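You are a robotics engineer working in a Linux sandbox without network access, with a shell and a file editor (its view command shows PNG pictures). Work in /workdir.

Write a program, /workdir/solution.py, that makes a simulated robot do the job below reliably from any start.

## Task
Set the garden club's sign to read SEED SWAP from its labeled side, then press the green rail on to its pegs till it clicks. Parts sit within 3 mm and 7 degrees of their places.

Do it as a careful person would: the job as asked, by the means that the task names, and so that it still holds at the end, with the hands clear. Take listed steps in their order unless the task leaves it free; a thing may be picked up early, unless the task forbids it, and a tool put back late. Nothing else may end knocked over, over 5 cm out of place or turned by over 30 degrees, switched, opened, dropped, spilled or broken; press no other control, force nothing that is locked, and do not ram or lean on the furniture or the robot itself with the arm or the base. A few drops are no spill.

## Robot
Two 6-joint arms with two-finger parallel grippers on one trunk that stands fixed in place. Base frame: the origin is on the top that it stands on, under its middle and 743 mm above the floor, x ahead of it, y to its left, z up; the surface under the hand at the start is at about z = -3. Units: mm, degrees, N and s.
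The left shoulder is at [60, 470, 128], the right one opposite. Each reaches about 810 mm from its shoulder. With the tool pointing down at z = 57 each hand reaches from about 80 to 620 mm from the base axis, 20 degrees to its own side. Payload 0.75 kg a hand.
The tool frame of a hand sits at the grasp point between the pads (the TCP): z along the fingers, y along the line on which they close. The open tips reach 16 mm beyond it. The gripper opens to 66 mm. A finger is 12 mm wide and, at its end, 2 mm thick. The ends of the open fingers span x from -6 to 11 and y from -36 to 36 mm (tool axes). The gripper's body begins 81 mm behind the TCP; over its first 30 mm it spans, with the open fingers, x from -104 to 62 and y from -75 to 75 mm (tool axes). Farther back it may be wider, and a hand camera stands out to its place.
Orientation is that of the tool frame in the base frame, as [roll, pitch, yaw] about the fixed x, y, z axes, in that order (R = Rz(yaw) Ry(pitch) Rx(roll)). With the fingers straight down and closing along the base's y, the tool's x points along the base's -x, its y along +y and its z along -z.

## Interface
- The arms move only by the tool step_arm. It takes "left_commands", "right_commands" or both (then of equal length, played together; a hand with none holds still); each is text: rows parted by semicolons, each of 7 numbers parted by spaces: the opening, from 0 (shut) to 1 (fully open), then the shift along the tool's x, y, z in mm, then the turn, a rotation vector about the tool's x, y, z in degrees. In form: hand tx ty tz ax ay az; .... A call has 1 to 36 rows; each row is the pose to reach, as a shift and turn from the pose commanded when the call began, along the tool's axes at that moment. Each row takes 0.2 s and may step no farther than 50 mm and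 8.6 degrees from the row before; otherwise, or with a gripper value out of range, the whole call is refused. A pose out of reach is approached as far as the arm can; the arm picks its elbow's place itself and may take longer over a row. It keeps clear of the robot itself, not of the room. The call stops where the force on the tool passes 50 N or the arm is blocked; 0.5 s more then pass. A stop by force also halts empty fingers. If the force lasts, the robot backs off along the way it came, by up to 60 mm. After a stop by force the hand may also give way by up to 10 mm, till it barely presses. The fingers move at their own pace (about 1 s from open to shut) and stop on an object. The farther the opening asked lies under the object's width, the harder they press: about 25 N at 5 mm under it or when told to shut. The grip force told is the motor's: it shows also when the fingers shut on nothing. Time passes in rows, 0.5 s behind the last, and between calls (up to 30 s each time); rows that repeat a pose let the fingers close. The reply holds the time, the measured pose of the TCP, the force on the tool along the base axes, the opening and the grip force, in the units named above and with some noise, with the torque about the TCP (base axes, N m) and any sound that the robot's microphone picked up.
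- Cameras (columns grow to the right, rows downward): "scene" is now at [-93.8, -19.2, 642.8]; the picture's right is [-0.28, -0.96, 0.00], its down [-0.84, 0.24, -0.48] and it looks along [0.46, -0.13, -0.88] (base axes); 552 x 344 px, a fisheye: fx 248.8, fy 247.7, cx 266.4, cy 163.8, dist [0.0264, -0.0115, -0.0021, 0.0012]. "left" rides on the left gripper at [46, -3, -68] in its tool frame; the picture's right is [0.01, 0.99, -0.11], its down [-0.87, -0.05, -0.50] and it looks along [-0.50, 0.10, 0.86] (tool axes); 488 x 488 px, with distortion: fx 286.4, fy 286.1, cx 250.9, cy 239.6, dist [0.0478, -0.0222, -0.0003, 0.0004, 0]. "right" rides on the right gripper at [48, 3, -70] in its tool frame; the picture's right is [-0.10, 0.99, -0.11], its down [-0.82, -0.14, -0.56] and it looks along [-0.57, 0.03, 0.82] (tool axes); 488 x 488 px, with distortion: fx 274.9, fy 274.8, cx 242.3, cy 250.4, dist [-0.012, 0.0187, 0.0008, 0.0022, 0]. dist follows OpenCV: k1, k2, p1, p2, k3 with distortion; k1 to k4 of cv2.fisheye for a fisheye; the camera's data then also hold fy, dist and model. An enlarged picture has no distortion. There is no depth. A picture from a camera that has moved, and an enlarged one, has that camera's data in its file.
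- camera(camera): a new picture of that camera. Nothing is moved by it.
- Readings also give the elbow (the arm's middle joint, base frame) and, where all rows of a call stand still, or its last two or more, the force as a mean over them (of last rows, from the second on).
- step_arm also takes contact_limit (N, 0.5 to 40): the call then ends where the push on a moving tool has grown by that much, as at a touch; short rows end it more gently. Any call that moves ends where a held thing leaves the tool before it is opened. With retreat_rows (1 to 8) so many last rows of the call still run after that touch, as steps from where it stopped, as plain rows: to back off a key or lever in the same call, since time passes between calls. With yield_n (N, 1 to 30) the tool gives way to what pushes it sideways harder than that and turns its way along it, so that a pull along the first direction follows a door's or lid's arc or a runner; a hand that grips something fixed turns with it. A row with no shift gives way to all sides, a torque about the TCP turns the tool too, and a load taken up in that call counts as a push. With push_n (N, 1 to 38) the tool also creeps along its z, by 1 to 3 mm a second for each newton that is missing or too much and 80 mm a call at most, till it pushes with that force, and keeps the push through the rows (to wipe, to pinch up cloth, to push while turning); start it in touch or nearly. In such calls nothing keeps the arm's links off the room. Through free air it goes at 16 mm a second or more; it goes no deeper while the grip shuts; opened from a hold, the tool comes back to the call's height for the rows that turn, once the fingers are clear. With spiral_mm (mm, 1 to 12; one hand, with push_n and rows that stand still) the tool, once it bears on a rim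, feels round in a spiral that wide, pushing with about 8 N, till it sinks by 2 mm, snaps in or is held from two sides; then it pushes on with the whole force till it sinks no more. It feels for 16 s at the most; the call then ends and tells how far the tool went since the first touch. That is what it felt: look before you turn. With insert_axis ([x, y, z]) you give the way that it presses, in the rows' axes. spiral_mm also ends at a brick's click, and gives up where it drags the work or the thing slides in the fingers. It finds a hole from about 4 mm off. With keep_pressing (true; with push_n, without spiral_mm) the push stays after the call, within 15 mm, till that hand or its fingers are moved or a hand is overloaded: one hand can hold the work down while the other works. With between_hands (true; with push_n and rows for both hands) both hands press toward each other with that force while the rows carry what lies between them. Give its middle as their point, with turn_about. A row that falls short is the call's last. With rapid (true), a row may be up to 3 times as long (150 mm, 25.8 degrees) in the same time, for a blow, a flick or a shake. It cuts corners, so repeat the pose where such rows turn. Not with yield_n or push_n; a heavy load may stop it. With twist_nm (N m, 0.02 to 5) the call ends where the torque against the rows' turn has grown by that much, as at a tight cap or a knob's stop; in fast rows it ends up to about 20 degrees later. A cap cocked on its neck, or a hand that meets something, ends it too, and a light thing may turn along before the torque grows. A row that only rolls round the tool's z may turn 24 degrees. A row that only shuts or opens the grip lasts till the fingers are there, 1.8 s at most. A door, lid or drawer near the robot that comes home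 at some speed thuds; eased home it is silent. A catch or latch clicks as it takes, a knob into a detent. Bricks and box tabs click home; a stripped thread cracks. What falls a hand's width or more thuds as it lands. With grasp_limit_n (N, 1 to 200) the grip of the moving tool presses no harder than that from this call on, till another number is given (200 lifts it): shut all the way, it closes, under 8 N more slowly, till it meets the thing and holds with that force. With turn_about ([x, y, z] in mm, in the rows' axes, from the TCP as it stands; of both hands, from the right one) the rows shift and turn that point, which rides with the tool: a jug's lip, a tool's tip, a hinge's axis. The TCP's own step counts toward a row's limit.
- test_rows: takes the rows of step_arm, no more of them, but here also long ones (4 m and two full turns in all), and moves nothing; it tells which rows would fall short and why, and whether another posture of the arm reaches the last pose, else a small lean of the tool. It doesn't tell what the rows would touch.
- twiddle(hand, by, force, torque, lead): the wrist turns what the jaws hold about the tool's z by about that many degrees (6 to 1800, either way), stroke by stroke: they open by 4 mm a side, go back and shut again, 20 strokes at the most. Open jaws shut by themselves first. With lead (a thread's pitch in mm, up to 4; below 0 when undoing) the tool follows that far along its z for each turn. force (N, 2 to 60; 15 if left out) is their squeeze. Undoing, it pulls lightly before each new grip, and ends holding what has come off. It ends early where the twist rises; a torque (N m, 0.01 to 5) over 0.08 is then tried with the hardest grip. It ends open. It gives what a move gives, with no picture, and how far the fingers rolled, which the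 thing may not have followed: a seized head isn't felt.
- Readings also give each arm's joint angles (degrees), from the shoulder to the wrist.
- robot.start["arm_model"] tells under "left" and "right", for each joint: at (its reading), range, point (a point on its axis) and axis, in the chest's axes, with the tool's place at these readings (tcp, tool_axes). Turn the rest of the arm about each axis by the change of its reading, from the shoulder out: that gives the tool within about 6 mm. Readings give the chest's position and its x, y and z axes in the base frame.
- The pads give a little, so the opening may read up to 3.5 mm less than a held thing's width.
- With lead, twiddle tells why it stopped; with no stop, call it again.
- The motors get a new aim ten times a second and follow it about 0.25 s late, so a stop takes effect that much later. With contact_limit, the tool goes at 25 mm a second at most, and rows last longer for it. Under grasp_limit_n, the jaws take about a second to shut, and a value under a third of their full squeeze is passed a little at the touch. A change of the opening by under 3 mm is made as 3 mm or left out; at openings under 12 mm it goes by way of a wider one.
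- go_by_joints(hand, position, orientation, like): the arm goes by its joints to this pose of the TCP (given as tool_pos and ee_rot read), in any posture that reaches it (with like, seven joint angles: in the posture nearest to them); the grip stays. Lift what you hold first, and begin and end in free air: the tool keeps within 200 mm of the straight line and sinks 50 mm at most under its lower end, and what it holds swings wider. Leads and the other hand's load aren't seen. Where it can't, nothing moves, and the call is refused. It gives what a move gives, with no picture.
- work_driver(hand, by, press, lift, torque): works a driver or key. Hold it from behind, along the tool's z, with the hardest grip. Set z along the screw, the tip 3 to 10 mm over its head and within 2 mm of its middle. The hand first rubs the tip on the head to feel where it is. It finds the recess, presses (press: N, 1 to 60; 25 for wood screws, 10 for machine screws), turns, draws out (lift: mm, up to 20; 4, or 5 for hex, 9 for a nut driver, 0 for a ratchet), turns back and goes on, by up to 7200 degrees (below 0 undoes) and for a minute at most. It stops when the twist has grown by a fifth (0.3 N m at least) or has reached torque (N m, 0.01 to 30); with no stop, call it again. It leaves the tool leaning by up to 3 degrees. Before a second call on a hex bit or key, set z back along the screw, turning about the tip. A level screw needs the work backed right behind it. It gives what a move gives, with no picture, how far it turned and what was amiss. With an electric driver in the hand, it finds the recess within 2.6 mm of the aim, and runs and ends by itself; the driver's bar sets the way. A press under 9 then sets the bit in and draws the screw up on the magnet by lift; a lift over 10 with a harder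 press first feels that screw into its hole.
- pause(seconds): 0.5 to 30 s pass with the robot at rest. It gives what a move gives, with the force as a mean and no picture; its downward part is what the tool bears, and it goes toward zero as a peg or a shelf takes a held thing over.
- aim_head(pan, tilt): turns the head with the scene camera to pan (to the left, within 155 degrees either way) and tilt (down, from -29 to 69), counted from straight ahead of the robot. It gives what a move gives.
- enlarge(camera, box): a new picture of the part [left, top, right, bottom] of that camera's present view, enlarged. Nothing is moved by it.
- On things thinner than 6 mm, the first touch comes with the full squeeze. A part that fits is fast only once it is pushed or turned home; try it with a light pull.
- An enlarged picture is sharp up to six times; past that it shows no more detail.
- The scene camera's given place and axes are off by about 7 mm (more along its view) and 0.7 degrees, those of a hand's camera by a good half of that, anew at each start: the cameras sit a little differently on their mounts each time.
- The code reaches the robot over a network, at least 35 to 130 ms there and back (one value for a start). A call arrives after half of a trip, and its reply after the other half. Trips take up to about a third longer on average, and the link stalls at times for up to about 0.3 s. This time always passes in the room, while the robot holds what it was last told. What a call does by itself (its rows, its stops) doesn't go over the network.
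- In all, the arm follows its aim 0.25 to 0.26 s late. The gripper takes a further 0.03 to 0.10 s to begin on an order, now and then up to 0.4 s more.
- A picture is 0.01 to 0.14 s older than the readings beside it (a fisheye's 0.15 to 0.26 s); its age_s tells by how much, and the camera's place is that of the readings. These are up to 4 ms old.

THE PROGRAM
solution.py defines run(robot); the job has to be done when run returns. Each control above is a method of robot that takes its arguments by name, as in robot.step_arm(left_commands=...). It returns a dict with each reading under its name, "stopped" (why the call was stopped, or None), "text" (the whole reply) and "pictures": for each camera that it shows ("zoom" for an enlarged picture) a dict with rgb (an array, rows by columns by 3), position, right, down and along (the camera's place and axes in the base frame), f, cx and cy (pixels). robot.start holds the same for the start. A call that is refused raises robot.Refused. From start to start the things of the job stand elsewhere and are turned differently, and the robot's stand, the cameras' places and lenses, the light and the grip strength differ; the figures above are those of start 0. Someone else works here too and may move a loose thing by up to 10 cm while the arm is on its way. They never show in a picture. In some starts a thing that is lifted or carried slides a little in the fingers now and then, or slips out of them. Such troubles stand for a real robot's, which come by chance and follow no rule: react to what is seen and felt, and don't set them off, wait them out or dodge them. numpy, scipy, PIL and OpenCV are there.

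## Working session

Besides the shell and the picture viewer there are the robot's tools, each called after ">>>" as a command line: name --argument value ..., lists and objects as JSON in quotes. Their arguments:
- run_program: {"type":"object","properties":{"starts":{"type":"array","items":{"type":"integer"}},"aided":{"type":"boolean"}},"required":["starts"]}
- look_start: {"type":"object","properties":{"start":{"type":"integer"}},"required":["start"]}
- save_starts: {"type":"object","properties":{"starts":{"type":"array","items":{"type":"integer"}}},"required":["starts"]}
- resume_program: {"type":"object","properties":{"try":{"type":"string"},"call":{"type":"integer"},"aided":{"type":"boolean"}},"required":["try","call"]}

Start 0 reads:
time: 0.0
left_tool_pos: [311.1, 167.3, 271.7]
left_ee_rot: [179.3, -0.6, 179.7]
left_wrist_force: [0.3, 0.0, -0.3]
left_wrist_torque: [-0.02, -0.02, -0.04]
left_gripper_width: 66.0
left_gripper_force: 0.1
left_joint angles: [50.3, 8.2, 0.0, 71.2, 0.1, 101.5, 50.0]
left_elbow: [124.9, 391.9, 416.0]
right_tool_pos: [338.4, -97.2, 219.6]
right_ee_rot: [-179.3, -0.6, -179.8]
right_wrist_force: [-0.3, -1.1, 0.0]
right_wrist_torque: [-0.03, -0.01, -0.01]
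right_gripper_width: 66.0
right_gripper_force: 0.1
right_joint angles: [53.2, 22.7, 0.0, 60.1, 0.1, 98.1, 53.0]
right_elbow: [161.9, -333.0, 381.9]
chest position: [0.0, 0.0, 127.9]
chest axes: [[1.0, 0.0002, 0.0], [-0.0002, 1.0, 0.0], [0.0, 0.0, 1.0]]
head pan, tilt: [-16.1, 61.4]
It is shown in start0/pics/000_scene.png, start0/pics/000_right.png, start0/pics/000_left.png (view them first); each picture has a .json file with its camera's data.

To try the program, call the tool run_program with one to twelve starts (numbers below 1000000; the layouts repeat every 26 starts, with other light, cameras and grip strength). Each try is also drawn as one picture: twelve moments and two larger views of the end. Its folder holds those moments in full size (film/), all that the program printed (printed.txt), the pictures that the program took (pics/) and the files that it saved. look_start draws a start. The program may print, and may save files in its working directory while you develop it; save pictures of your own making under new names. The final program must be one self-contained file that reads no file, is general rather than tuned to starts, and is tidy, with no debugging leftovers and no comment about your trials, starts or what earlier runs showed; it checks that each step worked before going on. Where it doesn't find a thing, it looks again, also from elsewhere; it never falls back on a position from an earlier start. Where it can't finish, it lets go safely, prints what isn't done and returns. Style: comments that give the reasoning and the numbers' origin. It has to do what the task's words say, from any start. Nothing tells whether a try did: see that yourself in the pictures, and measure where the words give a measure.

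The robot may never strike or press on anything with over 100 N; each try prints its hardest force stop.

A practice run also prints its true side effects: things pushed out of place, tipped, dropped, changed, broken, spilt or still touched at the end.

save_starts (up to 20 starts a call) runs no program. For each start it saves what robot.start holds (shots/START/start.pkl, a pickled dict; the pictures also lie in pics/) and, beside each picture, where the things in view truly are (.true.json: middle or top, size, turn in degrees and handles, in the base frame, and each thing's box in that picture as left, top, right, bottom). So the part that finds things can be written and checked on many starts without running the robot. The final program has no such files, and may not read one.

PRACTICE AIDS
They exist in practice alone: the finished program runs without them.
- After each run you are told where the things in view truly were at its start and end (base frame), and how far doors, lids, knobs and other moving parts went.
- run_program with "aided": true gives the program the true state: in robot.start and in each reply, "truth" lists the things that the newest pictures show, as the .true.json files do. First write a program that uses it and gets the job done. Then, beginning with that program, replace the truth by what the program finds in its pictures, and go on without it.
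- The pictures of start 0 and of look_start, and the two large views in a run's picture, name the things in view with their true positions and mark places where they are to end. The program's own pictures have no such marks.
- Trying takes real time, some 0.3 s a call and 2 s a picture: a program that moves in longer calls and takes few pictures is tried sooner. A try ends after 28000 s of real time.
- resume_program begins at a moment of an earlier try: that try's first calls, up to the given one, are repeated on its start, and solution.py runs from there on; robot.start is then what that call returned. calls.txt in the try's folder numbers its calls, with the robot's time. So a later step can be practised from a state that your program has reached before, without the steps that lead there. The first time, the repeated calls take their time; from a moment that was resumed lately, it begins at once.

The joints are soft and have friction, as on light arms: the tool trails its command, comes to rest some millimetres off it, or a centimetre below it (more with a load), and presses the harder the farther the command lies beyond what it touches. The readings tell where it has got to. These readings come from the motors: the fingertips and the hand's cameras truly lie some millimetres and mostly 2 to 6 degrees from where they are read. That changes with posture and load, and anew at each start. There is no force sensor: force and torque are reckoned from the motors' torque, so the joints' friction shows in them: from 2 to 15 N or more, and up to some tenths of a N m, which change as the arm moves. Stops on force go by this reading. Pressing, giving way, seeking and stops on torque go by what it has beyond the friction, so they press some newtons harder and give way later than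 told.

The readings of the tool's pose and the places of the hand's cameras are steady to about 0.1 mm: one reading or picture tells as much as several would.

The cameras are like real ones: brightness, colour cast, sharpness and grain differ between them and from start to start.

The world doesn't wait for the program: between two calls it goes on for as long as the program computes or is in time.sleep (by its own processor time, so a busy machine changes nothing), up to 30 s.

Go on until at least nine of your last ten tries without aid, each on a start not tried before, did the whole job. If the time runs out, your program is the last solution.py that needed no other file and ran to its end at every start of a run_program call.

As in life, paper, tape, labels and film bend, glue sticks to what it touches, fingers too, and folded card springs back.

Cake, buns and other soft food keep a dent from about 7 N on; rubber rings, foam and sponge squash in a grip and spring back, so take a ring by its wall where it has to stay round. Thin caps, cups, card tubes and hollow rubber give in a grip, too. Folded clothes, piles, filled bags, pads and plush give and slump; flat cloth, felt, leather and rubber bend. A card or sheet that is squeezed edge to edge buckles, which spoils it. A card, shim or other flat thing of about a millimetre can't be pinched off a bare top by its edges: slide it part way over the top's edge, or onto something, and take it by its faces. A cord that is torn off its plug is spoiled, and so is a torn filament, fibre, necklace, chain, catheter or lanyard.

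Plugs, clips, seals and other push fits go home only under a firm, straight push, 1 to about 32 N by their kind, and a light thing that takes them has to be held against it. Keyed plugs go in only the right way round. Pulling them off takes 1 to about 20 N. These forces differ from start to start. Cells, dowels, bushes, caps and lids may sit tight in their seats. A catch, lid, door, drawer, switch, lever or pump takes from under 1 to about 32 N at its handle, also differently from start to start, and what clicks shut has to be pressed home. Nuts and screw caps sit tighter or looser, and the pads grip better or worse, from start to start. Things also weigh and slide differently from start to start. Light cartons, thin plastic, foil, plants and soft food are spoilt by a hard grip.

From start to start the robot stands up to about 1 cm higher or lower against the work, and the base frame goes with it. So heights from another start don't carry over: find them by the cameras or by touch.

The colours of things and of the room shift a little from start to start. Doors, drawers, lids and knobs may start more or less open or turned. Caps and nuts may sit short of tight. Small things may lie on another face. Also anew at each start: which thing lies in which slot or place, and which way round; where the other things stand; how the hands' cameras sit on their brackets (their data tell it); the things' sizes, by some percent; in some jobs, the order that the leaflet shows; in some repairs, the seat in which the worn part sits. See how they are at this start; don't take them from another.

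```bash
cd /workdir && ls -laR . | head -60 && cat start0/pics/*.json
```

```text
.:
total 16
drwxr-xr-x  4 agent agent 4096 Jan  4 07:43 .
drwxr-xr-x 22 root  root  4096 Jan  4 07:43 ..
drwxr-xr-x  2 agent agent 4096 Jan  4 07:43 pics
drwxr-xr-x  3 agent agent 4096 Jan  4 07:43 start0

./pics:
total 8
drwxr-xr-x 2 agent agent 4096 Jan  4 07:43 .
drwxr-xr-x 4 agent agent 4096 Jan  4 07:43 ..

./start0:
total 12
drwxr-xr-x 3 agent agent 4096 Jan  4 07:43 .
drwxr-xr-x 4 agent agent 4096 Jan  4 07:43 ..
drwxr-xr-x 2 agent agent 4096 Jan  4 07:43 pics

./start0/pics:
total 816
drwxr-xr-x 2 agent agent   4096 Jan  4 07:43 .
drwxr-xr-x 3 agent agent   4096 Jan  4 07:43 ..
-rw-r--r-- 1 agent agent    275 Jan  1  1970 000_left.json
-rw-r--r-- 1 agent agent 272526 Jan  1  1970 000_left.png
-rw-r--r-- 1 agent agent    269 Jan  1  1970 000_right.json
-rw-r--r-- 1 agent agent 294148 Jan  1  1970 000_right.png
-rw-r--r-- 1 agent agent    272 Jan  1  1970 000_scene.json
-rw-r--r-- 1 agent agent 244470 Jan  1  1970 000_scene.png
{"position": [265.3, 163.3, 339.2], "right": [-0.0024, 0.9931, 0.1175], "down": [0.8707, -0.0558, 0.4887], "along": [0.4918, 0.1035, -0.8646], "f": 286.4, "cx": 250.9, "cy": 239.6, "fy": 286.1, "dist": [0.0478, -0.0222, -0.0003, 0.0004, 0], "model": "radial", "age_s": 0.035}{"position": [291.1, -92.9, 290.5], "right": [0.0939, 0.991, 0.095], "down": [0.8212, -0.131, 0.5555], "along": [0.5629, 0.0259, -0.8261], "f": 274.9, "cx": 242.3, "cy": 250.4, "fy": 274.8, "dist": [-0.012, 0.0187, 0.0008, 0.0022, 0], "model": "radial", "age_s": 0.027}{"position": [-93.8, -19.2, 642.8], "right": [-0.2779, -0.9606, 0.0], "down": [-0.8433, 0.244, -0.4788], "along": [0.4599, -0.1331, -0.8779], "f": 248.8, "cx": 266.4, "cy": 163.8, "fy": 247.7, "dist": [0.0264, -0.0115, -0.0021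, 0.0012], "model": "fisheye", "age_s": 0.193}
```

View /workdir/start0/pics/000_scene.png

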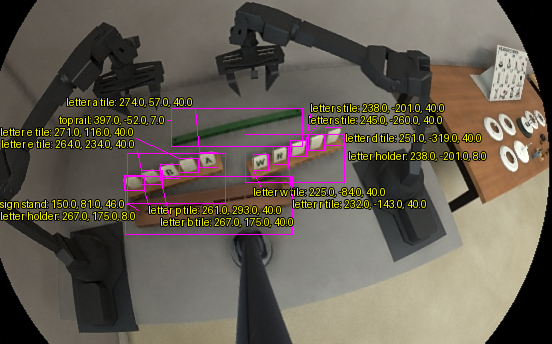

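View /workdir/start0/pics/000_right.png

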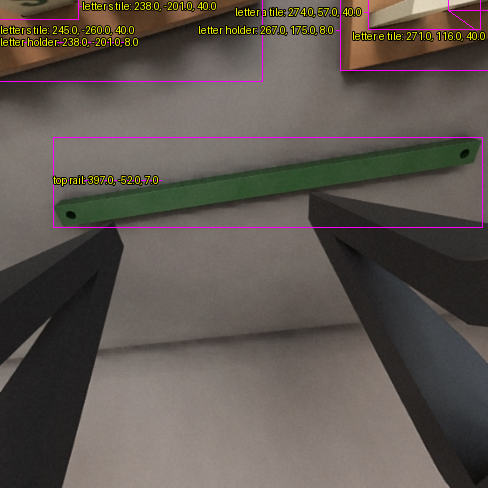

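View /workdir/start0/pics/000_left.png

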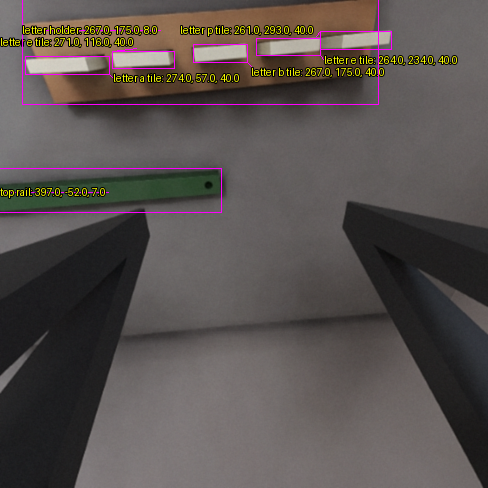

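>>> save_starts --starts '[0,1,2,3,4,5,6,7,8,9,10,11,12,13,14,15]'

```text
shots/0: start.pkl, pics/000_scene.true.json, pics/000_right.true.json, pics/000_left.true.json
shots/1: start.pkl, pics/000_scene.true.json, pics/000_right.true.json, pics/000_left.true.json
shots/2: start.pkl, pics/000_scene.true.json, pics/000_right.true.json, pics/000_left.true.json
shots/3: start.pkl, pics/000_scene.true.json, pics/000_right.true.json, pics/000_left.true.json
shots/4: start.pkl, pics/000_scene.true.json, pics/000_right.true.json, pics/000_left.true.json
shots/5: start.pkl, pics/000_scene.true.json, pics/000_right.true.json, pics/000_left.true.json
shots/6: start.pkl, pics/000_scene.true.json, pics/000_right.true.json, pics/000_left.true.json
shots/7: start.pkl, pics/000_scene.true.json, pics/000_right.true.json, pics/000_left.true.json
shots/8: start.pkl, pics/000_scene.true.json, pics/000_right.true.json, pics/000_left.true.json
shots/9: start.pkl, pics/000_scene.true.json, pics/000_right.true.json, pics/000_left.true.json
shots/10: start.pkl, pics/000_scene.true.json, pics/000_right.true.json, pics/000_left.true.json
shots/11: start.pkl, pics/000_scene.true.json, pics/000_right.true.json, pics/000_left.true.json
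shots/12: start.pkl, pics/000_scene.true.json, pics/000_right.true.json, pics/000_left.true.json
shots/13: start.pkl, pics/000_scene.true.json, pics/000_right.true.json, pics/000_left.true.json
shots/14: start.pkl, pics/000_scene.true.json, pics/000_right.true.json, pics/000_left.true.json
shots/15: start.pkl, pics/000_scene.true.json, pics/000_right.true.json, pics/000_left.true.json
```

>>> look_start --start 1

```text
time: 0.0
left_tool_pos: [331.3, 119.6, 217.8]
left_ee_rot: [179.2, -0.6, 179.7]
left_wrist_force: [-0.3, 0.8, 0.5]
left_wrist_torque: [0.0, -0.01, 0.03]
left_gripper_width: 66.0
left_gripper_force: 0.0
left_joint angles: [52.2, 17.6, 0.0, 68.3, 0.1, 95.1, 51.8]
left_elbow: [149.9, 353.1, 395.9]
right_tool_pos: [317.0, -154.4, 218.9]
right_ee_rot: [-179.3, -0.4, -179.7]
right_wrist_force: [-0.3, 0.1, -0.1]
right_wrist_torque: [0.02, -0.02, 0.02]
right_gripper_width: 66.0
right_gripper_force: 0.0
right_joint angles: [50.9, 9.8, 0.0, 79.2, -0.1, 91.8, 50.5]
right_elbow: [129.0, -385.0, 413.0]
chest position: [-0.1, 0.1, 128.1]
chest axes: [[1.0, 0.0002, 0.0], [-0.0002, 1.0, 0.0], [0.0, 0.0, 1.0]]
head pan, tilt: [-4.8, 47.2]
pictures: runs/002_start1/pics/000_scene.png, runs/002_start1/pics/000_right.png, runs/002_start1/pics/000_left.png
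```

```bash
cd /workdir && ls shots/0 shots/0/pics && cat shots/0/pics/000_scene.true.json && python3 -c "
import pickle
d=pickle.load(open('shots/0/start.pkl','rb'))
for k,v in d.items():
    if k=='pictures':
        for c,p in v.items(): print(c,{kk:(vv if kk!='rgb' else vv.shape) for kk,vv in p.items()})
    else: print(k,':',v)
"; nproc; free -g; python3 -V; pip list 2>/dev/null; fc-list | head -30
```

```text
shots/0:
pics
start.pkl

shots/0/pics:
000_left.json
000_left.png
000_left.true.json
000_right.json
000_right.png
000_right.true.json
000_scene.json
000_scene.png
000_scene.true.json
{"time_s": 0.0, "things": [{"name": "sign stand", "centre": [150.0, 81.0, 46.0], "size": [443.0, 76.0, 98.0], "yaw": -96.0, "tilt": 0, "foot_top_z": [-3.0, 95.0], "box": [125, 176, 292, 234]}, {"name": "letter p tile", "centre": [261.0, 293.0, 40.0], "size": [40.0, 8.0, 67.0], "yaw": 93.0, "tilt": 0, "foot_top_z": [6.0, 73.0], "box": [124, 175, 144, 190]}, {"name": "letter e tile", "centre": [264.0, 234.0, 40.0], "size": [40.0, 8.0, 67.0], "yaw": 93.0, "tilt": 0, "foot_top_z": [6.0, 73.0], "box": [141, 170, 162, 184]}, {"name": "letter s tile", "centre": [245.0, -260.0, 40.0], "size": [40.0, 8.0, 67.0], "yaw": 98.0, "tilt": 0, "foot_top_z": [6.0, 73.0], "box": [308, 134, 324, 150]}, {"name": "letter w tile", "centre": [225.0, -84.0, 40.0], "size": [40.0, 8.0, 67.0], "yaw": -82.0, "tilt": 0, "foot_top_z": [6.0, 73.0], "box": [253, 154, 268, 170]}, {"name": "letter d tile", "centre": [251.0, -319.0, 40.0], "size": [40.0, 8.0, 67.0], "yaw": 96.0, "tilt": 0, "foot_top_z": [6.0, 73.0], "box": [325, 127, 341, 145]}, {"name": "letter s tile", "centre": [238.0, -201.0, 40.0], "size": [40.0, 8.0, 67.0], "yaw": 96.0, "tilt": 0, "foot_top_z": [6.0, 73.0], "box": [290, 140, 306, 156]}, {"name":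 "letter a tile", "centre": [274.0, 57.0, 40.0], "size": [40.0, 8.0, 67.0], "yaw": -88.0, "tilt": 0, "foot_top_z": [6.0, 73.0], "box": [199, 152, 217, 167]}, {"name": "letter e tile", "centre": [271.0, 116.0, 40.0], "size": [40.0, 8.0, 67.0], "yaw": 92.0, "tilt": 0, "foot_top_z": [6.0, 73.0], "box": [179, 158, 198, 172]}, {"name": "top rail", "centre": [397.0, -52.0, 7.0], "size": [443.0, 23.0, 19.0], "yaw": -90.0, "tilt": 0, "foot_top_z": [-3.0, 16.0], "box": [171, 108, 302, 146]}, {"name": "letter r tile", "centre": [232.0, -143.0, 40.0], "size": [40.0, 8.0, 67.0], "yaw": -84.0, "tilt": 0, "foot_top_z": [6.0, 73.0], "box": [273, 146, 288, 164]}, {"name": "letter b tile", "centre": [267.0, 175.0, 40.0], "size": [40.0, 8.0, 67.0], "yaw": -87.0, "tilt": 0, "foot_top_z": [6.0, 73.0], "box": [160, 164, 179, 178]}, {"name": "letter holder", "centre": [238.0, -201.0, 8.0], "size": [306.0, 59.0, 21.0], "yaw": -84.0, "tilt": 0, "foot_top_z": [-3.0, 19.0], "box": [245, 134, 344, 182]}, {"name": "letter holder", "centre": [267.0, 175.0, 8.0], "size": [306.0, 59.0, 21.0], "yaw": -87.0, "tilt": 0, "foot_top_z": [-3.0, 19.0], "box": [127, 153, 225, 203]}]}stopped : None
text : time: 0.0
left_tool_pos: [311.1, 167.3, 271.7]
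left_ee_rot: [179.3, -0.6, 179.7]
left_wrist_force: [0.3, 0.0, -0.3]
left_wrist_torque: [-0.02, -0.02, -0.04]
left_gripper_width: 66.0
left_gripper_force: 0.1
left_joint angles: [50.3, 8.2, 0.0, 71.2, 0.1, 101.5, 50.0]
left_elbow: [124.9, 391.9, 416.0]
right_tool_pos: [338.4, -97.2, 219.6]
right_ee_rot: [-179.3, -0.6, -179.8]
right_wrist_force: [-0.3, -1.1, 0.0]
right_wrist_torque: [-0.03, -0.01, -0.01]
right_gripper_width: 66.0
right_gripper_force: 0.1
right_joint angles: [53.2, 22.7, 0.0, 60.1, 0.1, 98.1, 53.0]
right_elbow: [161.9, -333.0, 381.9]
chest position: [0.0, 0.0, 127.9]
chest axes: [[1.0, 0.0002, 0.0], [-0.0002, 1.0, 0.0], [0.0, 0.0, 1.0]]
head pan, tilt: [-16.1, 61.4]
time : 0.0
left_tool_pos : [311.1, 167.3, 271.7]
left_ee_rot : [179.3, -0.6, 179.7]
left_wrist_force : [0.3, 0.0, -0.3]
left_wrist_torque : [-0.02, -0.02, -0.04]
left_gripper_width : 66.0
left_gripper_force : 0.1
left_joint angles : [50.3, 8.2, 0.0, 71.2, 0.1, 101.5, 50.0]
left_elbow : [124.9, 391.9, 416.0]
right_tool_pos : [338.4, -97.2, 219.6]
right_ee_rot : [-179.3, -0.6, -179.8]
right_wrist_force : [-0.3, -1.1, 0.0]
right_wrist_torque : [-0.03, -0.01, -0.01]
right_gripper_width : 66.0
right_gripper_force : 0.1
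right_joint angles : [53.2, 22.7, 0.0, 60.1, 0.1, 98.1, 53.0]
right_elbow : [161.9, -333.0, 381.9]
chest position : [0.0, 0.0, 127.9]
chest axes : [[1.0, 0.0002, 0.0], [-0.0002, 1.0, 0.0], [0.0, 0.0, 1.0]]
head pan, tilt : [-16.1, 61.4]
scene {'position': array([-93.8, -19.2, 642.8]), 'right': array([-0.2779, -0.9606,  0.    ]), 'down': array([-0.8433,  0.244 , -0.4788]), 'along': array([ 0.4599, -0.1331, -0.8779]), 'f': 248.8, 'cx': 266.4, 'cy': 163.8, 'fy': 247.7, 'dist': array([ 0.0264, -0.0115, -0.0021,  0.0012]), 'model': 'fisheye', 'age_s': 0.193, 'rgb': (344, 552, 3)}
right {'position': array([291.1, -92.9, 290.5]), 'right': array([0.0939, 0.991 , 0.095 ]), 'down': array([ 0.8212, -0.131 ,  0.5555]), 'along': array([ 0.5629,  0.0259, -0.8261]), 'f': 274.9, 'cx': 242.3, 'cy': 250.4, 'fy': 274.8, 'dist': array([-0.012 ,  0.0187,  0.0008,  0.0022,  0.    ]), 'model': 'radial', 'age_s': 0.027, 'rgb': (488, 488, 3)}
left {'position': array([265.3, 163.3, 339.2]), 'right': array([-0.0024,  0.9931,  0.1175]), 'down': array([ 0.8707, -0.0558,  0.4887]), 'along': array([ 0.4918,  0.1035, -0.8646]), 'f': 286.4, 'cx': 250.9, 'cy': 239.6, 'fy': 286.1, 'dist': array([ 0.0478, -0.0222, -0.0003,  0.0004,  0.    ]), 'model': 'radial', 'age_s': 0.035, 'rgb': (488, 488, 3)}
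arm_model : {'left': {'at': [50.34, 8.21, 0.0, 71.22, 0.05, 101.49, 50.03], 'range': [[-175.0, 175.0], [-104.0, 70.0], [0.0, 0.0], [2.0, 178.0], [-175.0, 175.0], [-105.0, 126.0], [-175.0, 175.0]], 'point': [[60.0, 470.0, -48.0], [60.0, 470.0, 0.0], [60.0, 470.0, 0.0], [125.0, 391.6, 288.4], [250.5, 240.3, 325.1], [313.2, 164.6, 343.5], [312.1, 165.8, 238.8]], 'axis': [[0.0, 0.0, -1.0], [0.7698, 0.6383, 0.0], [0.0, 0.0, 0.0], [0.7698, 0.6383, 0.0], [-0.6274, 0.7568, -0.1834], [0.7699, 0.6381, -0.0009], [0.0109, -0.0118, 0.9999]], 'slides': [False, False, False, False, False, False, False], 'tcp': [311.1, 167.0, 143.8], 'tool_axes': [[-0.9999, 0.0046, 0.0102], [0.0048, 0.9999, 0.0118], [-0.0101, 0.0118, -0.9999]]}, 'right': {'at': [53.21, 22.69, 0.0, 60.12, 0.06, 98.11, 52.96], 'range': [[-175.0, 175.0], [-104.0, 70.0], [0.0, 0.0], [2.0, 178.0], [-175.0, 175.0], [-105.0, 126.0], [-175.0, 175.0]], 'point': [[60.0, -470.0, -48.0], [60.0, -470.0, 0.0], [60.0, -470.0, 0.0], [162.2, -333.3, 253.8], [281.0, -174.4, 278.9], [340.4, -94.9, 291.4], [339.3, -96.2, 186.7]], 'axis': [[0.0, 0.0, 1.0], [-0.8009, 0.5988, 0.0], [0.0, 0.0, 0.0], [-0.8009, 0.5988, 0.0], [0.5941, 0.7946, 0.1252], [-0.801, 0.5987, 0.0011], [-0.0104, -0.0122, -0.9999]], 'slides': [False, False, False, False, False, False, False], 'tcp': [338.4, -97.4, 91.7], 'tool_axes': [[-0.9999, -0.0037, 0.0097], [-0.0038, 0.9999, -0.0121], [-0.0097, -0.0122, -0.9999]]}}
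2
               total        used        free      shared  buff/cache   available
Mem:               3           0           3           0           0           3
Swap:              0           0           0
Python 3.13.15bash: fc-list: command not found
```

View /workdir/runs/002_start1/pics/000_scene.png

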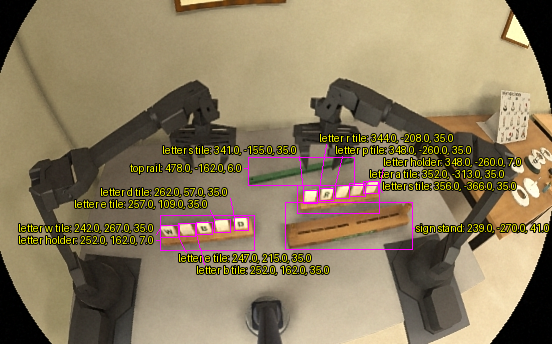

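```bash
cd /workdir && python3 -c "
import json,glob
for s in range(16):
    t=json.load(open(f'shots/{s}/pics/000_scene.true.json'))
    print('---',s, [k for k in t if k!='things'])
    for x in sorted(t['things'],key=lambda x:(('tile' in x['name']),x['centre'][1])):
        print('  ',x['name'],x.get('centre'),x['size'],x['yaw'],x['tilt'],x['foot_top_z'], {k:v for k,v in x.items() if k not in ('name','centre','size','yaw','tilt','foot_top_z','box')} or '')
"; python3 -c "
import cv2,scipy,numpy,PIL;print(cv2.__version__,scipy.__version__,numpy.__version__,PIL.__version__)"; python3 -c "import matplotlib"; find / -name "*.ttf" -o -name "*.otf" 2>/dev/null | head
```

```text
--- 0 ['time_s']
   letter holder [238.0, -201.0, 8.0] [306.0, 59.0, 21.0] -84.0 0 [-3.0, 19.0] 
   top rail [397.0, -52.0, 7.0] [443.0, 23.0, 19.0] -90.0 0 [-3.0, 16.0] 
   sign stand [150.0, 81.0, 46.0] [443.0, 76.0, 98.0] -96.0 0 [-3.0, 95.0] 
   letter holder [267.0, 175.0, 8.0] [306.0, 59.0, 21.0] -87.0 0 [-3.0, 19.0] 
   letter d tile [251.0, -319.0, 40.0] [40.0, 8.0, 67.0] 96.0 0 [6.0, 73.0] 
   letter s tile [245.0, -260.0, 40.0] [40.0, 8.0, 67.0] 98.0 0 [6.0, 73.0] 
   letter s tile [238.0, -201.0, 40.0] [40.0, 8.0, 67.0] 96.0 0 [6.0, 73.0] 
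   letter r tile [232.0, -143.0, 40.0] [40.0, 8.0, 67.0] -84.0 0 [6.0, 73.0] 
   letter w tile [225.0, -84.0, 40.0] [40.0, 8.0, 67.0] -82.0 0 [6.0, 73.0] 
   letter a tile [274.0, 57.0, 40.0] [40.0, 8.0, 67.0] -88.0 0 [6.0, 73.0] 
   letter e tile [271.0, 116.0, 40.0] [40.0, 8.0, 67.0] 92.0 0 [6.0, 73.0] 
   letter b tile [267.0, 175.0, 40.0] [40.0, 8.0, 67.0] -87.0 0 [6.0, 73.0] 
   letter e tile [264.0, 234.0, 40.0] [40.0, 8.0, 67.0] 93.0 0 [6.0, 73.0] 
   letter p tile [261.0, 293.0, 40.0] [40.0, 8.0, 67.0] 93.0 0 [6.0, 73.0] 
--- 1 ['time_s']
   sign stand [239.0, -270.0, 41.0] [396.0, 68.0, 88.0] -86.0 0 [-3.0, 85.0] 
   letter holder [348.0, -260.0, 7.0] [274.0, 53.0, 19.0] -86.0 0 [-3.0, 16.0] 
   top rail [478.0, -162.0, 6.0] [396.0, 21.0, 17.0] 101.0 0 [-3.0, 14.0] 
   letter holder [252.0, 162.0, 7.0] [274.0, 53.0, 19.0] -85.0 0 [-3.0, 16.0] 
   letter s tile [356.0, -366.0, 35.0] [36.0, 8.0, 60.0] 93.0 0 [5.0, 65.0] 
   letter a tile [352.0, -313.0, 35.0] [36.0, 8.0, 60.0] 94.0 0 [5.0, 65.0] 
   letter p tile [348.0, -260.0, 35.0] [36.0, 8.0, 60.0] 93.0 0 [5.0, 65.0] 
   letter r tile [344.0, -208.0, 35.0] [36.0, 8.0, 60.0] -86.0 0 [5.0, 65.0] 
   letter s tile [341.0, -155.0, 35.0] [36.0, 8.0, 60.0] 94.0 0 [5.0, 65.0] 
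   letter d tile [262.0, 57.0, 35.0] [36.0, 8.0, 60.0] -84.0 0 [5.0, 65.0] 
   letter e tile [257.0, 109.0, 35.0] [36.0, 8.0, 60.0] 95.0 0 [5.0, 65.0] 
   letter b tile [252.0, 162.0, 35.0] [36.0, 8.0, 60.0] -85.0 0 [5.0, 65.0] 
   letter e tile [247.0, 215.0, 35.0] [36.0, 8.0, 60.0] 96.0 0 [5.0, 65.0] 
   letter w tile [242.0, 267.0, 35.0] [36.0, 8.0, 60.0] -85.0 0 [5.0, 65.0] 
--- 2 ['time_s']
   letter holder [327.0, -217.0, 1.0] [282.0, 54.0, 19.0] -76.0 0 [-8.0, 11.0] 
   top rail [402.0, -80.0, 0.0] [408.0, 21.0, 18.0] 99.0 0 [-8.0, 9.0] 
   sign stand [147.0, -14.0, 37.0] [408.0, 70.0, 90.0] -87.0 0 [-8.0, 82.0] 
   letter holder [291.0, 222.0, 1.0] [282.0, 54.0, 19.0] -86.0 0 [-8.0, 11.0] 
   letter s tile [353.0, -322.0, 30.0] [37.0, 8.0, 62.0] 103.0 0 [-1.0, 62.0] 
   letter d tile [340.0, -269.0, 30.0] [37.0, 8.0, 62.0] -76.0 0 [-1.0, 62.0] 
   letter e tile [327.0, -217.0, 30.0] [37.0, 8.0, 62.0] -76.0 0 [-1.0, 62.0] 
   letter r tile [313.0, -164.0, 30.0] [37.0, 8.0, 62.0] -76.0 0 [-1.0, 62.0] 
   letter e tile [300.0, -111.0, 30.0] [37.0, 8.0, 62.0] 104.0 0 [-1.0, 62.0] 
   letter s tile [299.0, 113.0, 30.0] [37.0, 8.0, 62.0] -86.0 0 [-1.0, 62.0] 
   letter p tile [295.0, 168.0, 30.0] [37.0, 8.0, 62.0] -87.0 0 [-1.0, 62.0] 
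   letter b tile [291.0, 222.0, 30.0] [37.0, 8.0, 62.0] -86.0 0 [-1.0, 62.0] 
   letter a tile [287.0, 276.0, 30.0] [37.0, 8.0, 62.0] -86.0 0 [-1.0, 62.0] 
   letter w tile [282.0, 331.0, 30.0] [37.0, 8.0, 62.0] 92.0 0 [-1.0, 62.0] 
--- 3 ['time_s']
   letter holder [283.0, -222.0, 1.0] [278.0, 54.0, 19.0] -96.0 0 [-8.0, 11.0] 
   sign stand [171.0, -80.0, 36.0] [403.0, 69.0, 89.0] 78.0 0 [-8.0, 81.0] 
   top rail [398.0, -56.0, 0.0] [403.0, 21.0, 17.0] 85.0 0 [-8.0, 9.0] 
   letter holder [325.0, 140.0, 1.0] [278.0, 54.0, 19.0] -88.0 0 [-8.0, 11.0] 
   letter s tile [271.0, -328.0, 30.0] [36.0, 8.0, 61.0] 86.0 0 [-1.0, 61.0] 
   letter e tile [277.0, -275.0, 30.0] [36.0, 8.0, 61.0] 82.0 0 [-1.0, 61.0] 
   letter e tile [283.0, -222.0, 30.0] [36.0, 8.0, 61.0] -94.0 0 [-1.0, 61.0] 
   letter r tile [289.0, -168.0, 30.0] [36.0, 8.0, 61.0] -96.0 0 [-1.0, 61.0] 
   letter a tile [295.0, -115.0, 30.0] [36.0, 8.0, 61.0] 84.0 0 [-1.0, 61.0] 
   letter s tile [330.0, 32.0, 30.0] [36.0, 8.0, 61.0] -90.0 0 [-1.0, 61.0] 
   letter p tile [328.0, 86.0, 30.0] [36.0, 8.0, 61.0] -88.0 0 [-1.0, 61.0] 
   letter b tile [325.0, 140.0, 30.0] [36.0, 8.0, 61.0] -88.0 0 [-1.0, 61.0] 
   letter d tile [323.0, 193.0, 30.0] [36.0, 8.0, 61.0] 90.0 0 [-1.0, 61.0] 
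   letter w tile [321.0, 247.0, 30.0] [36.0, 8.0, 61.0] 92.0 0 [-1.0, 61.0] 
--- 4 ['time_s']
   letter holder [330.0, -180.0, 7.0] [278.0, 54.0, 19.0] -102.0 0 [-2.0, 17.0] 
   sign stand [160.0, 29.0, 42.0] [403.0, 69.0, 89.0] -89.0 0 [-2.0, 87.0] 
   top rail [481.0, 225.0, 6.0] [403.0, 21.0, 17.0] 79.0 0 [-2.0, 15.0] 
   letter holder [269.0, 259.0, 7.0] [278.0, 54.0, 19.0] -82.0 0 [-2.0, 17.0] 
   letter e tile [308.0, -285.0, 36.0] [36.0, 8.0, 61.0] 78.0 0 [5.0, 67.0] 
   letter e tile [319.0, -232.0, 36.0] [36.0, 8.0, 61.0] 77.0 0 [5.0, 67.0] 
   letter s tile [330.0, -180.0, 36.0] [36.0, 8.0, 61.0] 76.0 0 [5.0, 67.0] 
   letter r tile [341.0, -127.0, 36.0] [36.0, 8.0, 61.0] -102.0 0 [5.0, 67.0] 
   letter a tile [352.0, -74.0, 36.0] [36.0, 8.0, 61.0] -102.0 0 [5.0, 67.0] 
   letter p tile [284.0, 152.0, 36.0] [36.0, 8.0, 61.0] 98.0 0 [5.0, 67.0] 
   letter w tile [276.0, 205.0, 36.0] [36.0, 8.0, 61.0] -82.0 0 [5.0, 67.0] 
   letter b tile [269.0, 259.0, 36.0] [36.0, 8.0, 61.0] -82.0 0 [5.0, 67.0] 
   letter s tile [261.0, 312.0, 36.0] [36.0, 8.0, 61.0] -82.0 0 [5.0, 67.0] 
   letter d tile [254.0, 365.0, 36.0] [36.0, 8.0, 61.0] -81.0 0 [5.0, 67.0] 
--- 5 ['time_s']
   letter holder [323.0, -204.0, 1.0] [310.0, 60.0, 21.0] -87.0 0 [-10.0, 12.0] 
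   sign stand [157.0, -11.0, 40.0] [450.0, 77.0, 100.0] 91.0 0 [-10.0, 90.0] 
   top rail [409.0, 7.0, 0.0] [450.0, 24.0, 19.0] 93.0 0 [-10.0, 9.0] 
   letter holder [251.0, 196.0, 1.0] [310.0, 60.0, 21.0] -87.0 0 [-10.0, 12.0] 
   letter s tile [329.0, -324.0, 33.0] [41.0, 9.0, 69.0] -87.0 0 [-1.0, 67.0] 
   letter e tile [326.0, -264.0, 33.0] [41.0, 9.0, 69.0] -87.0 0 [-1.0, 67.0] 
   letter d tile [323.0, -204.0, 33.0] [41.0, 9.0, 69.0] 93.0 0 [-1.0, 67.0] 
   letter r tile [320.0, -144.0, 33.0] [41.0, 9.0, 69.0] -87.0 0 [-1.0, 67.0] 
   letter s tile [317.0, -84.0, 33.0] [41.0, 9.0, 69.0] 93.0 0 [-1.0, 67.0] 
   letter p tile [257.0, 77.0, 33.0] [41.0, 9.0, 69.0] -87.0 0 [-1.0, 67.0] 
   letter w tile [254.0, 136.0, 33.0] [41.0, 9.0, 69.0] -85.0 0 [-1.0, 67.0] 
   letter b tile [251.0, 196.0, 33.0] [41.0, 9.0, 69.0] -87.0 0 [-1.0, 67.0] 
   letter a tile [248.0, 256.0, 33.0] [41.0, 9.0, 69.0] -88.0 0 [-1.0, 67.0] 
   letter e tile [245.0, 316.0, 33.0] [41.0, 9.0, 69.0] 93.0 0 [-1.0, 67.0] 
--- 6 ['time_s']
   letter holder [313.0, -152.0, 4.0] [310.0, 60.0, 21.0] -104.0 0 [-7.0, 15.0] 
   top rail [495.0, 0.0, 3.0] [449.0, 24.0, 19.0] -125.0 0 [-7.0, 12.0] 
   sign stand [174.0, 27.0, 43.0] [449.0, 77.0, 99.0] -84.0 0 [-7.0, 93.0] 
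   letter holder [335.0, 232.0, 4.0] [310.0, 60.0, 21.0] -104.0 0 [-7.0, 15.0] 
   letter s tile [283.0, -268.0, 36.0] [41.0, 9.0, 68.0] -105.0 0 [2.0, 70.0] 
   letter d tile [298.0, -210.0, 36.0] [41.0, 9.0, 68.0] 76.0 0 [2.0, 70.0] 
   letter w tile [313.0, -152.0, 36.0] [41.0, 9.0, 68.0] -105.0 0 [2.0, 70.0] 
   letter r tile [328.0, -94.0, 36.0] [41.0, 9.0, 68.0] -104.0 0 [2.0, 70.0] 
   letter p tile [343.0, -36.0, 36.0] [41.0, 9.0, 68.0] -105.0 0 [2.0, 70.0] 
   letter s tile [306.0, 115.0, 36.0] [41.0, 9.0, 68.0] -104.0 0 [2.0, 70.0] 
   letter a tile [321.0, 173.0, 36.0] [41.0, 9.0, 68.0] 76.0 0 [2.0, 70.0] 
   letter b tile [335.0, 232.0, 36.0] [41.0, 9.0, 68.0] -104.0 0 [2.0, 70.0] 
   letter e tile [350.0, 290.0, 36.0] [41.0, 9.0, 68.0] 76.0 0 [2.0, 70.0] 
   letter e tile [364.0, 348.0, 36.0] [41.0, 9.0, 68.0] 76.0 0 [2.0, 70.0] 
--- 7 ['time_s']
   letter holder [293.0, -193.0, 4.0] [281.0, 54.0, 19.0] -97.0 0 [-5.0, 14.0] 
   top rail [389.0, -146.0, 3.0] [407.0, 21.0, 17.0] -97.0 0 [-5.0, 12.0] 
   sign stand [142.0, -88.0, 40.0] [407.0, 70.0, 90.0] 91.0 0 [-5.0, 85.0] 
   letter holder [291.0, 178.0, 4.0] [281.0, 54.0, 19.0] -88.0 0 [-5.0, 14.0] 
   letter s tile [281.0, -301.0, 34.0] [37.0, 8.0, 62.0] -99.0 0 [2.0, 65.0] 
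   letter w tile [287.0, -247.0, 34.0] [37.0, 8.0, 62.0] -95.0 0 [2.0, 65.0] 
   letter p tile [293.0, -193.0, 34.0] [37.0, 8.0, 62.0] -95.0 0 [2.0, 65.0] 
   letter r tile [299.0, -140.0, 34.0] [37.0, 8.0, 62.0] -97.0 0 [2.0, 65.0] 
   letter e tile [305.0, -86.0, 34.0] [37.0, 8.0, 62.0] -95.0 0 [2.0, 65.0] 
   letter s tile [294.0, 69.0, 34.0] [37.0, 8.0, 62.0] 94.0 0 [2.0, 65.0] 
   letter a tile [292.0, 123.0, 34.0] [37.0, 8.0, 62.0] 90.0 0 [2.0, 65.0] 
   letter b tile [291.0, 178.0, 34.0] [37.0, 8.0, 62.0] -88.0 0 [2.0, 65.0] 
   letter d tile [289.0, 232.0, 34.0] [37.0, 8.0, 62.0] 92.0 0 [2.0, 65.0] 
   letter e tile [288.0, 286.0, 34.0] [37.0, 8.0, 62.0] -90.0 0 [2.0, 65.0] 
--- 8 ['time_s']
   letter holder [312.0, -282.0, 4.0] [286.0, 55.0, 20.0] -92.0 0 [-6.0, 14.0] 
   top rail [394.0, -55.0, 3.0] [414.0, 22.0, 18.0] 89.0 0 [-6.0, 12.0] 
   sign stand [148.0, -49.0, 40.0] [414.0, 71.0, 92.0] 91.0 0 [-6.0, 86.0] 
   letter holder [300.0, 139.0, 4.0] [286.0, 55.0, 20.0] -88.0 0 [-6.0, 14.0] 
   letter e tile [309.0, -392.0, 34.0] [37.0, 8.0, 63.0] 88.0 0 [2.0, 65.0] 
   letter s tile [310.0, -337.0, 34.0] [37.0, 8.0, 63.0] -92.0 0 [2.0, 65.0] 
   letter d tile [312.0, -282.0, 34.0] [37.0, 8.0, 63.0] -92.0 0 [2.0, 65.0] 
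   letter r tile [313.0, -227.0, 34.0] [37.0, 8.0, 63.0] -92.0 0 [2.0, 65.0] 
   letter w tile [315.0, -172.0, 34.0] [37.0, 8.0, 63.0] 86.0 0 [2.0, 65.0] 
   letter a tile [304.0, 28.0, 34.0] [37.0, 8.0, 63.0] 95.0 0 [2.0, 65.0] 
   letter s tile [302.0, 83.0, 34.0] [37.0, 8.0, 63.0] 92.0 0 [2.0, 65.0] 
   letter b tile [300.0, 139.0, 34.0] [37.0, 8.0, 63.0] -88.0 0 [2.0, 65.0] 
   letter e tile [297.0, 194.0, 34.0] [37.0, 8.0, 63.0] 92.0 0 [2.0, 65.0] 
   letter p tile [295.0, 249.0, 34.0] [37.0, 8.0, 63.0] 92.0 0 [2.0, 65.0] 
--- 9 ['time_s']
   letter holder [268.0, -138.0, 4.0] [297.0, 57.0, 20.0] -83.0 0 [-6.0, 14.0] 
   sign stand [120.0, -22.0, 41.0] [430.0, 74.0, 95.0] -82.0 0 [-6.0, 89.0] 
   top rail [323.0, 182.0, 3.0] [430.0, 23.0, 18.0] -89.0 0 [-6.0, 12.0] 
   letter holder [244.0, 229.0, 4.0] [297.0, 57.0, 20.0] -92.0 0 [-6.0, 14.0] 
   letter s tile [282.0, -252.0, 35.0] [39.0, 8.0, 65.0] -82.0 0 [2.0, 67.0] 
   letter s tile [275.0, -195.0, 35.0] [39.0, 8.0, 65.0] -83.0 0 [2.0, 67.0] 
   letter d tile [268.0, -138.0, 35.0] [39.0, 8.0, 65.0] -83.0 0 [2.0, 67.0] 
   letter r tile [261.0, -81.0, 35.0] [39.0, 8.0, 65.0] -83.0 0 [2.0, 67.0] 
   letter e tile [253.0, -25.0, 35.0] [39.0, 8.0, 65.0] 97.0 0 [2.0, 67.0] 
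   letter w tile [240.0, 115.0, 35.0] [39.0, 8.0, 65.0] 88.0 0 [2.0, 67.0] 
   letter p tile [242.0, 172.0, 35.0] [39.0, 8.0, 65.0] -92.0 0 [2.0, 67.0] 
   letter b tile [244.0, 229.0, 35.0] [39.0, 8.0, 65.0] -92.0 0 [2.0, 67.0] 
   letter a tile [245.0, 286.0, 35.0] [39.0, 8.0, 65.0] -92.0 0 [2.0, 67.0] 
   letter e tile [247.0, 344.0, 35.0] [39.0, 8.0, 65.0] -92.0 0 [2.0, 67.0] 
--- 10 ['time_s']
   letter holder [256.0, -174.0, 3.0] [295.0, 57.0, 20.0] -88.0 0 [-7.0, 13.0] 
   sign stand [146.0, 65.0, 40.0] [428.0, 73.0, 95.0] -98.0 0 [-7.0, 88.0] 
   top rail [423.0, 142.0, 2.0] [428.0, 22.0, 18.0] -107.0 0 [-7.0, 11.0] 
   letter holder [296.0, 167.0, 3.0] [295.0, 57.0, 20.0] -103.0 0 [-7.0, 13.0] 
   letter s tile [261.0, -288.0, 34.0] [39.0, 8.0, 65.0] 95.0 0 [1.0, 66.0] 
   letter s tile [259.0, -231.0, 34.0] [39.0, 8.0, 65.0] -88.0 0 [1.0, 66.0] 
   letter p tile [256.0, -174.0, 34.0] [39.0, 8.0, 65.0] 90.0 0 [1.0, 66.0] 
   letter r tile [254.0, -117.0, 34.0] [39.0, 8.0, 65.0] -88.0 0 [1.0, 66.0] 
   letter e tile [252.0, -60.0, 34.0] [39.0, 8.0, 65.0] -89.0 0 [1.0, 66.0] 
   letter e tile [271.0, 55.0, 34.0] [39.0, 8.0, 65.0] 79.0 0 [1.0, 66.0] 
   letter d tile [284.0, 111.0, 34.0] [39.0, 8.0, 65.0] 78.0 0 [1.0, 66.0] 
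   letter b tile [296.0, 167.0, 34.0] [39.0, 8.0, 65.0] -103.0 0 [1.0, 66.0] 
   letter a tile [309.0, 222.0, 34.0] [39.0, 8.0, 65.0] 78.0 0 [1.0, 66.0] 
   letter w tile [321.0, 278.0, 34.0] [39.0, 8.0, 65.0] 77.0 0 [1.0, 66.0] 
--- 11 ['time_s']
   letter holder [339.0, -169.0, 2.0] [281.0, 54.0, 19.0] -101.0 0 [-7.0, 12.0] 
   top rail [458.0, -94.0, 1.0] [407.0, 21.0, 17.0] 86.0 0 [-7.0, 10.0] 
   sign stand [162.0, -11.0, 38.0] [407.0, 70.0, 90.0] 101.0 0 [-7.0, 83.0] 
   letter holder [350.0, 260.0, 2.0] [281.0, 54.0, 19.0] -110.0 0 [-7.0, 12.0] 
   letter s tile [318.0, -275.0, 31.0] [37.0, 8.0, 62.0] -102.0 0 [0.0, 62.0] 
   letter a tile [329.0, -222.0, 31.0] [37.0, 8.0, 62.0] 79.0 0 [0.0, 62.0] 
   letter e tile [339.0, -169.0, 31.0] [37.0, 8.0, 62.0] 78.0 0 [0.0, 62.0] 
   letter r tile [349.0, -115.0, 31.0] [37.0, 8.0, 62.0] -101.0 0 [0.0, 62.0] 
   letter s tile [359.0, -62.0, 31.0] [37.0, 8.0, 62.0] -101.0 0 [0.0, 62.0] 
   letter d tile [313.0, 157.0, 31.0] [37.0, 8.0, 62.0] 71.0 0 [0.0, 62.0] 
   letter e tile [331.0, 208.0, 31.0] [37.0, 8.0, 62.0] -112.0 0 [0.0, 62.0] 
   letter b tile [350.0, 260.0, 31.0] [37.0, 8.0, 62.0] -110.0 0 [0.0, 62.0] 
   letter w tile [368.0, 311.0, 31.0] [37.0, 8.0, 62.0] -112.0 0 [0.0, 62.0] 
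   letter p tile [386.0, 362.0, 31.0] [37.0, 8.0, 62.0] 70.0 0 [0.0, 62.0] 
--- 12 ['time_s']
   letter holder [290.0, -188.0, 4.0] [300.0, 58.0, 21.0] -91.0 0 [-6.0, 14.0] 
   top rail [406.0, 0.0, 3.0] [434.0, 23.0, 19.0] -86.0 0 [-6.0, 12.0] 
   sign stand [126.0, 105.0, 42.0] [434.0, 74.0, 96.0] 91.0 0 [-6.0, 90.0] 
   letter holder [263.0, 188.0, 4.0] [300.0, 58.0, 21.0] -88.0 0 [-6.0, 14.0] 
   letter e tile [289.0, -304.0, 35.0] [39.0, 8.0, 66.0] 87.0 0 [2.0, 68.0] 
   letter s tile [289.0, -246.0, 35.0] [39.0, 8.0, 66.0] -91.0 0 [2.0, 68.0] 
   letter a tile [290.0, -188.0, 35.0] [39.0, 8.0, 66.0] -91.0 0 [2.0, 68.0] 
   letter r tile [291.0, -130.0, 35.0] [39.0, 8.0, 66.0] -91.0 0 [2.0, 68.0] 
   letter e tile [292.0, -72.0, 35.0] [39.0, 8.0, 66.0] 89.0 0 [2.0, 68.0] 
   letter d tile [267.0, 73.0, 35.0] [39.0, 8.0, 66.0] -87.0 0 [2.0, 68.0] 
   letter p tile [265.0, 130.0, 35.0] [39.0, 8.0, 66.0] -88.0 0 [2.0, 68.0] 
   letter b tile [263.0, 188.0, 35.0] [39.0, 8.0, 66.0] -88.0 0 [2.0, 68.0] 
   letter s tile [260.0, 246.0, 35.0] [39.0, 8.0, 66.0] 92.0 0 [2.0, 68.0] 
   letter w tile [258.0, 304.0, 35.0] [39.0, 8.0, 66.0] 92.0 0 [2.0, 68.0] 
--- 13 ['time_s']
   letter holder [246.0, -204.0, 4.0] [306.0, 59.0, 21.0] -85.0 0 [-6.0, 15.0] 
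   top rail [446.0, -9.0, 3.0] [443.0, 23.0, 19.0] -72.0 0 [-6.0, 13.0] 
   sign stand [119.0, 33.0, 43.0] [443.0, 76.0, 98.0] -84.0 0 [-6.0, 92.0] 
   letter holder [253.0, 195.0, 4.0] [306.0, 59.0, 21.0] -77.0 0 [-6.0, 15.0] 
   letter p tile [257.0, -322.0, 36.0] [40.0, 8.0, 68.0] 94.0 0 [2.0, 70.0] 
   letter e tile [252.0, -263.0, 36.0] [40.0, 8.0, 68.0] -86.0 0 [2.0, 70.0] 
   letter w tile [246.0, -204.0, 36.0] [40.0, 8.0, 68.0] 94.0 0 [2.0, 70.0] 
   letter r tile [241.0, -145.0, 36.0] [40.0, 8.0, 68.0] -85.0 0 [2.0, 70.0] 
   letter s tile [235.0, -86.0, 36.0] [40.0, 8.0, 68.0] -85.0 0 [2.0, 70.0] 
   letter d tile [278.0, 80.0, 36.0] [40.0, 8.0, 68.0] -76.0 0 [2.0, 70.0] 
   letter e tile [266.0, 137.0, 36.0] [40.0, 8.0, 68.0] -76.0 0 [2.0, 70.0] 
   letter b tile [253.0, 195.0, 36.0] [40.0, 8.0, 68.0] -77.0 0 [2.0, 70.0] 
   letter s tile [240.0, 253.0, 36.0] [40.0, 8.0, 68.0] -77.0 0 [2.0, 70.0] 
   letter a tile [227.0, 310.0, 36.0] [40.0, 8.0, 68.0] -76.0 0 [2.0, 70.0] 
--- 14 ['time_s']
   letter holder [286.0, -190.0, 7.0] [271.0, 52.0, 19.0] -94.0 0 [-2.0, 17.0] 
   top rail [381.0, -8.0, 6.0] [393.0, 21.0, 17.0] 108.0 0 [-2.0, 15.0] 
   sign stand [117.0, 37.0, 41.0] [393.0, 67.0, 87.0] -90.0 0 [-2.0, 85.0] 
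   letter holder [260.0, 178.0, 7.0] [271.0, 52.0, 19.0] -89.0 0 [-2.0, 17.0] 
   letter s tile [280.0, -294.0, 35.0] [36.0, 7.0, 60.0] -94.0 0 [6.0, 65.0] 
   letter a tile [283.0, -242.0, 35.0] [36.0, 7.0, 60.0] 86.0 0 [6.0, 65.0] 
   letter w tile [286.0, -190.0, 35.0] [36.0, 7.0, 60.0] -94.0 0 [6.0, 65.0] 
   letter r tile [290.0, -138.0, 35.0] [36.0, 7.0, 60.0] -94.0 0 [6.0, 65.0] 
   letter e tile [293.0, -85.0, 35.0] [36.0, 7.0, 60.0] -94.0 0 [6.0, 65.0] 
   letter p tile [262.0, 73.0, 35.0] [36.0, 7.0, 60.0] -89.0 0 [6.0, 65.0] 
   letter d tile [261.0, 125.0, 35.0] [36.0, 7.0, 60.0] 92.0 0 [6.0, 65.0] 
   letter b tile [260.0, 178.0, 35.0] [36.0, 7.0, 60.0] -89.0 0 [6.0, 65.0] 
   letter e tile [259.0, 230.0, 35.0] [36.0, 7.0, 60.0] 91.0 0 [6.0, 65.0] 
   letter s tile [258.0, 282.0, 35.0] [36.0, 7.0, 60.0] 92.0 0 [6.0, 65.0] 
--- 15 ['time_s']
   letter holder [328.0, -153.0, 6.0] [311.0, 60.0, 21.0] -92.0 0 [-5.0, 16.0] 
   sign stand [190.0, -36.0, 45.0] [450.0, 77.0, 100.0] -93.0 0 [-5.0, 95.0] 
   top rail [446.0, 26.0, 5.0] [450.0, 24.0, 19.0] -75.0 0 [-5.0, 14.0] 
   letter holder [308.0, 204.0, 6.0] [311.0, 60.0, 21.0] -93.0 0 [-5.0, 16.0] 
   letter e tile [324.0, -273.0, 38.0] [41.0, 9.0, 69.0] -94.0 0 [4.0, 72.0] 
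   letter d tile [326.0, -213.0, 38.0] [41.0, 9.0, 69.0] 88.0 0 [4.0, 72.0] 
   letter a tile [328.0, -153.0, 38.0] [41.0, 9.0, 69.0] 88.0 0 [4.0, 72.0] 
   letter r tile [329.0, -93.0, 38.0] [41.0, 9.0, 69.0] -92.0 0 [4.0, 72.0] 
   letter w tile [331.0, -33.0, 38.0] [41.0, 9.0, 69.0] 86.0 0 [4.0, 72.0] 
   letter p tile [302.0, 85.0, 38.0] [41.0, 9.0, 69.0] -91.0 0 [4.0, 72.0] 
   letter s tile [305.0, 144.0, 38.0] [41.0, 9.0, 69.0] 87.0 0 [4.0, 72.0] 
   letter b tile [308.0, 204.0, 38.0] [41.0, 9.0, 69.0] -93.0 0 [4.0, 72.0] 
   letter s tile [312.0, 264.0, 38.0] [41.0, 9.0, 69.0] -91.0 0 [4.0, 72.0] 
   letter e tile [315.0, 324.0, 38.0] [41.0, 9.0, 69.0] -91.0 0 [4.0, 72.0] 
4.12.0 1.16.1 2.3.5 12.3.0
  File "<string>", line 1, in <module>
    import matplotlib
ModuleNotFoundError: No module named 'matplotlib'
```

```bash
cd /workdir && mkdir -p tmp && python3 -c "
import pickle,numpy as np,cv2
ims=[pickle.load(open(f'shots/{s}/start.pkl','rb'))['pictures']['scene']['rgb'] for s in range(16)]
for k in range(2):
    g=np.vstack([np.hstack(ims[k*8+i*2:k*8+i*2+2]) for i in range(4)])
    g=cv2.resize(g,None,fx=1.4,fy=1.4,interpolation=cv2.INTER_CUBIC)
    cv2.imwrite(f'tmp/g{k}.png',g[...,::-1])
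"
```

```text
(no output)
```

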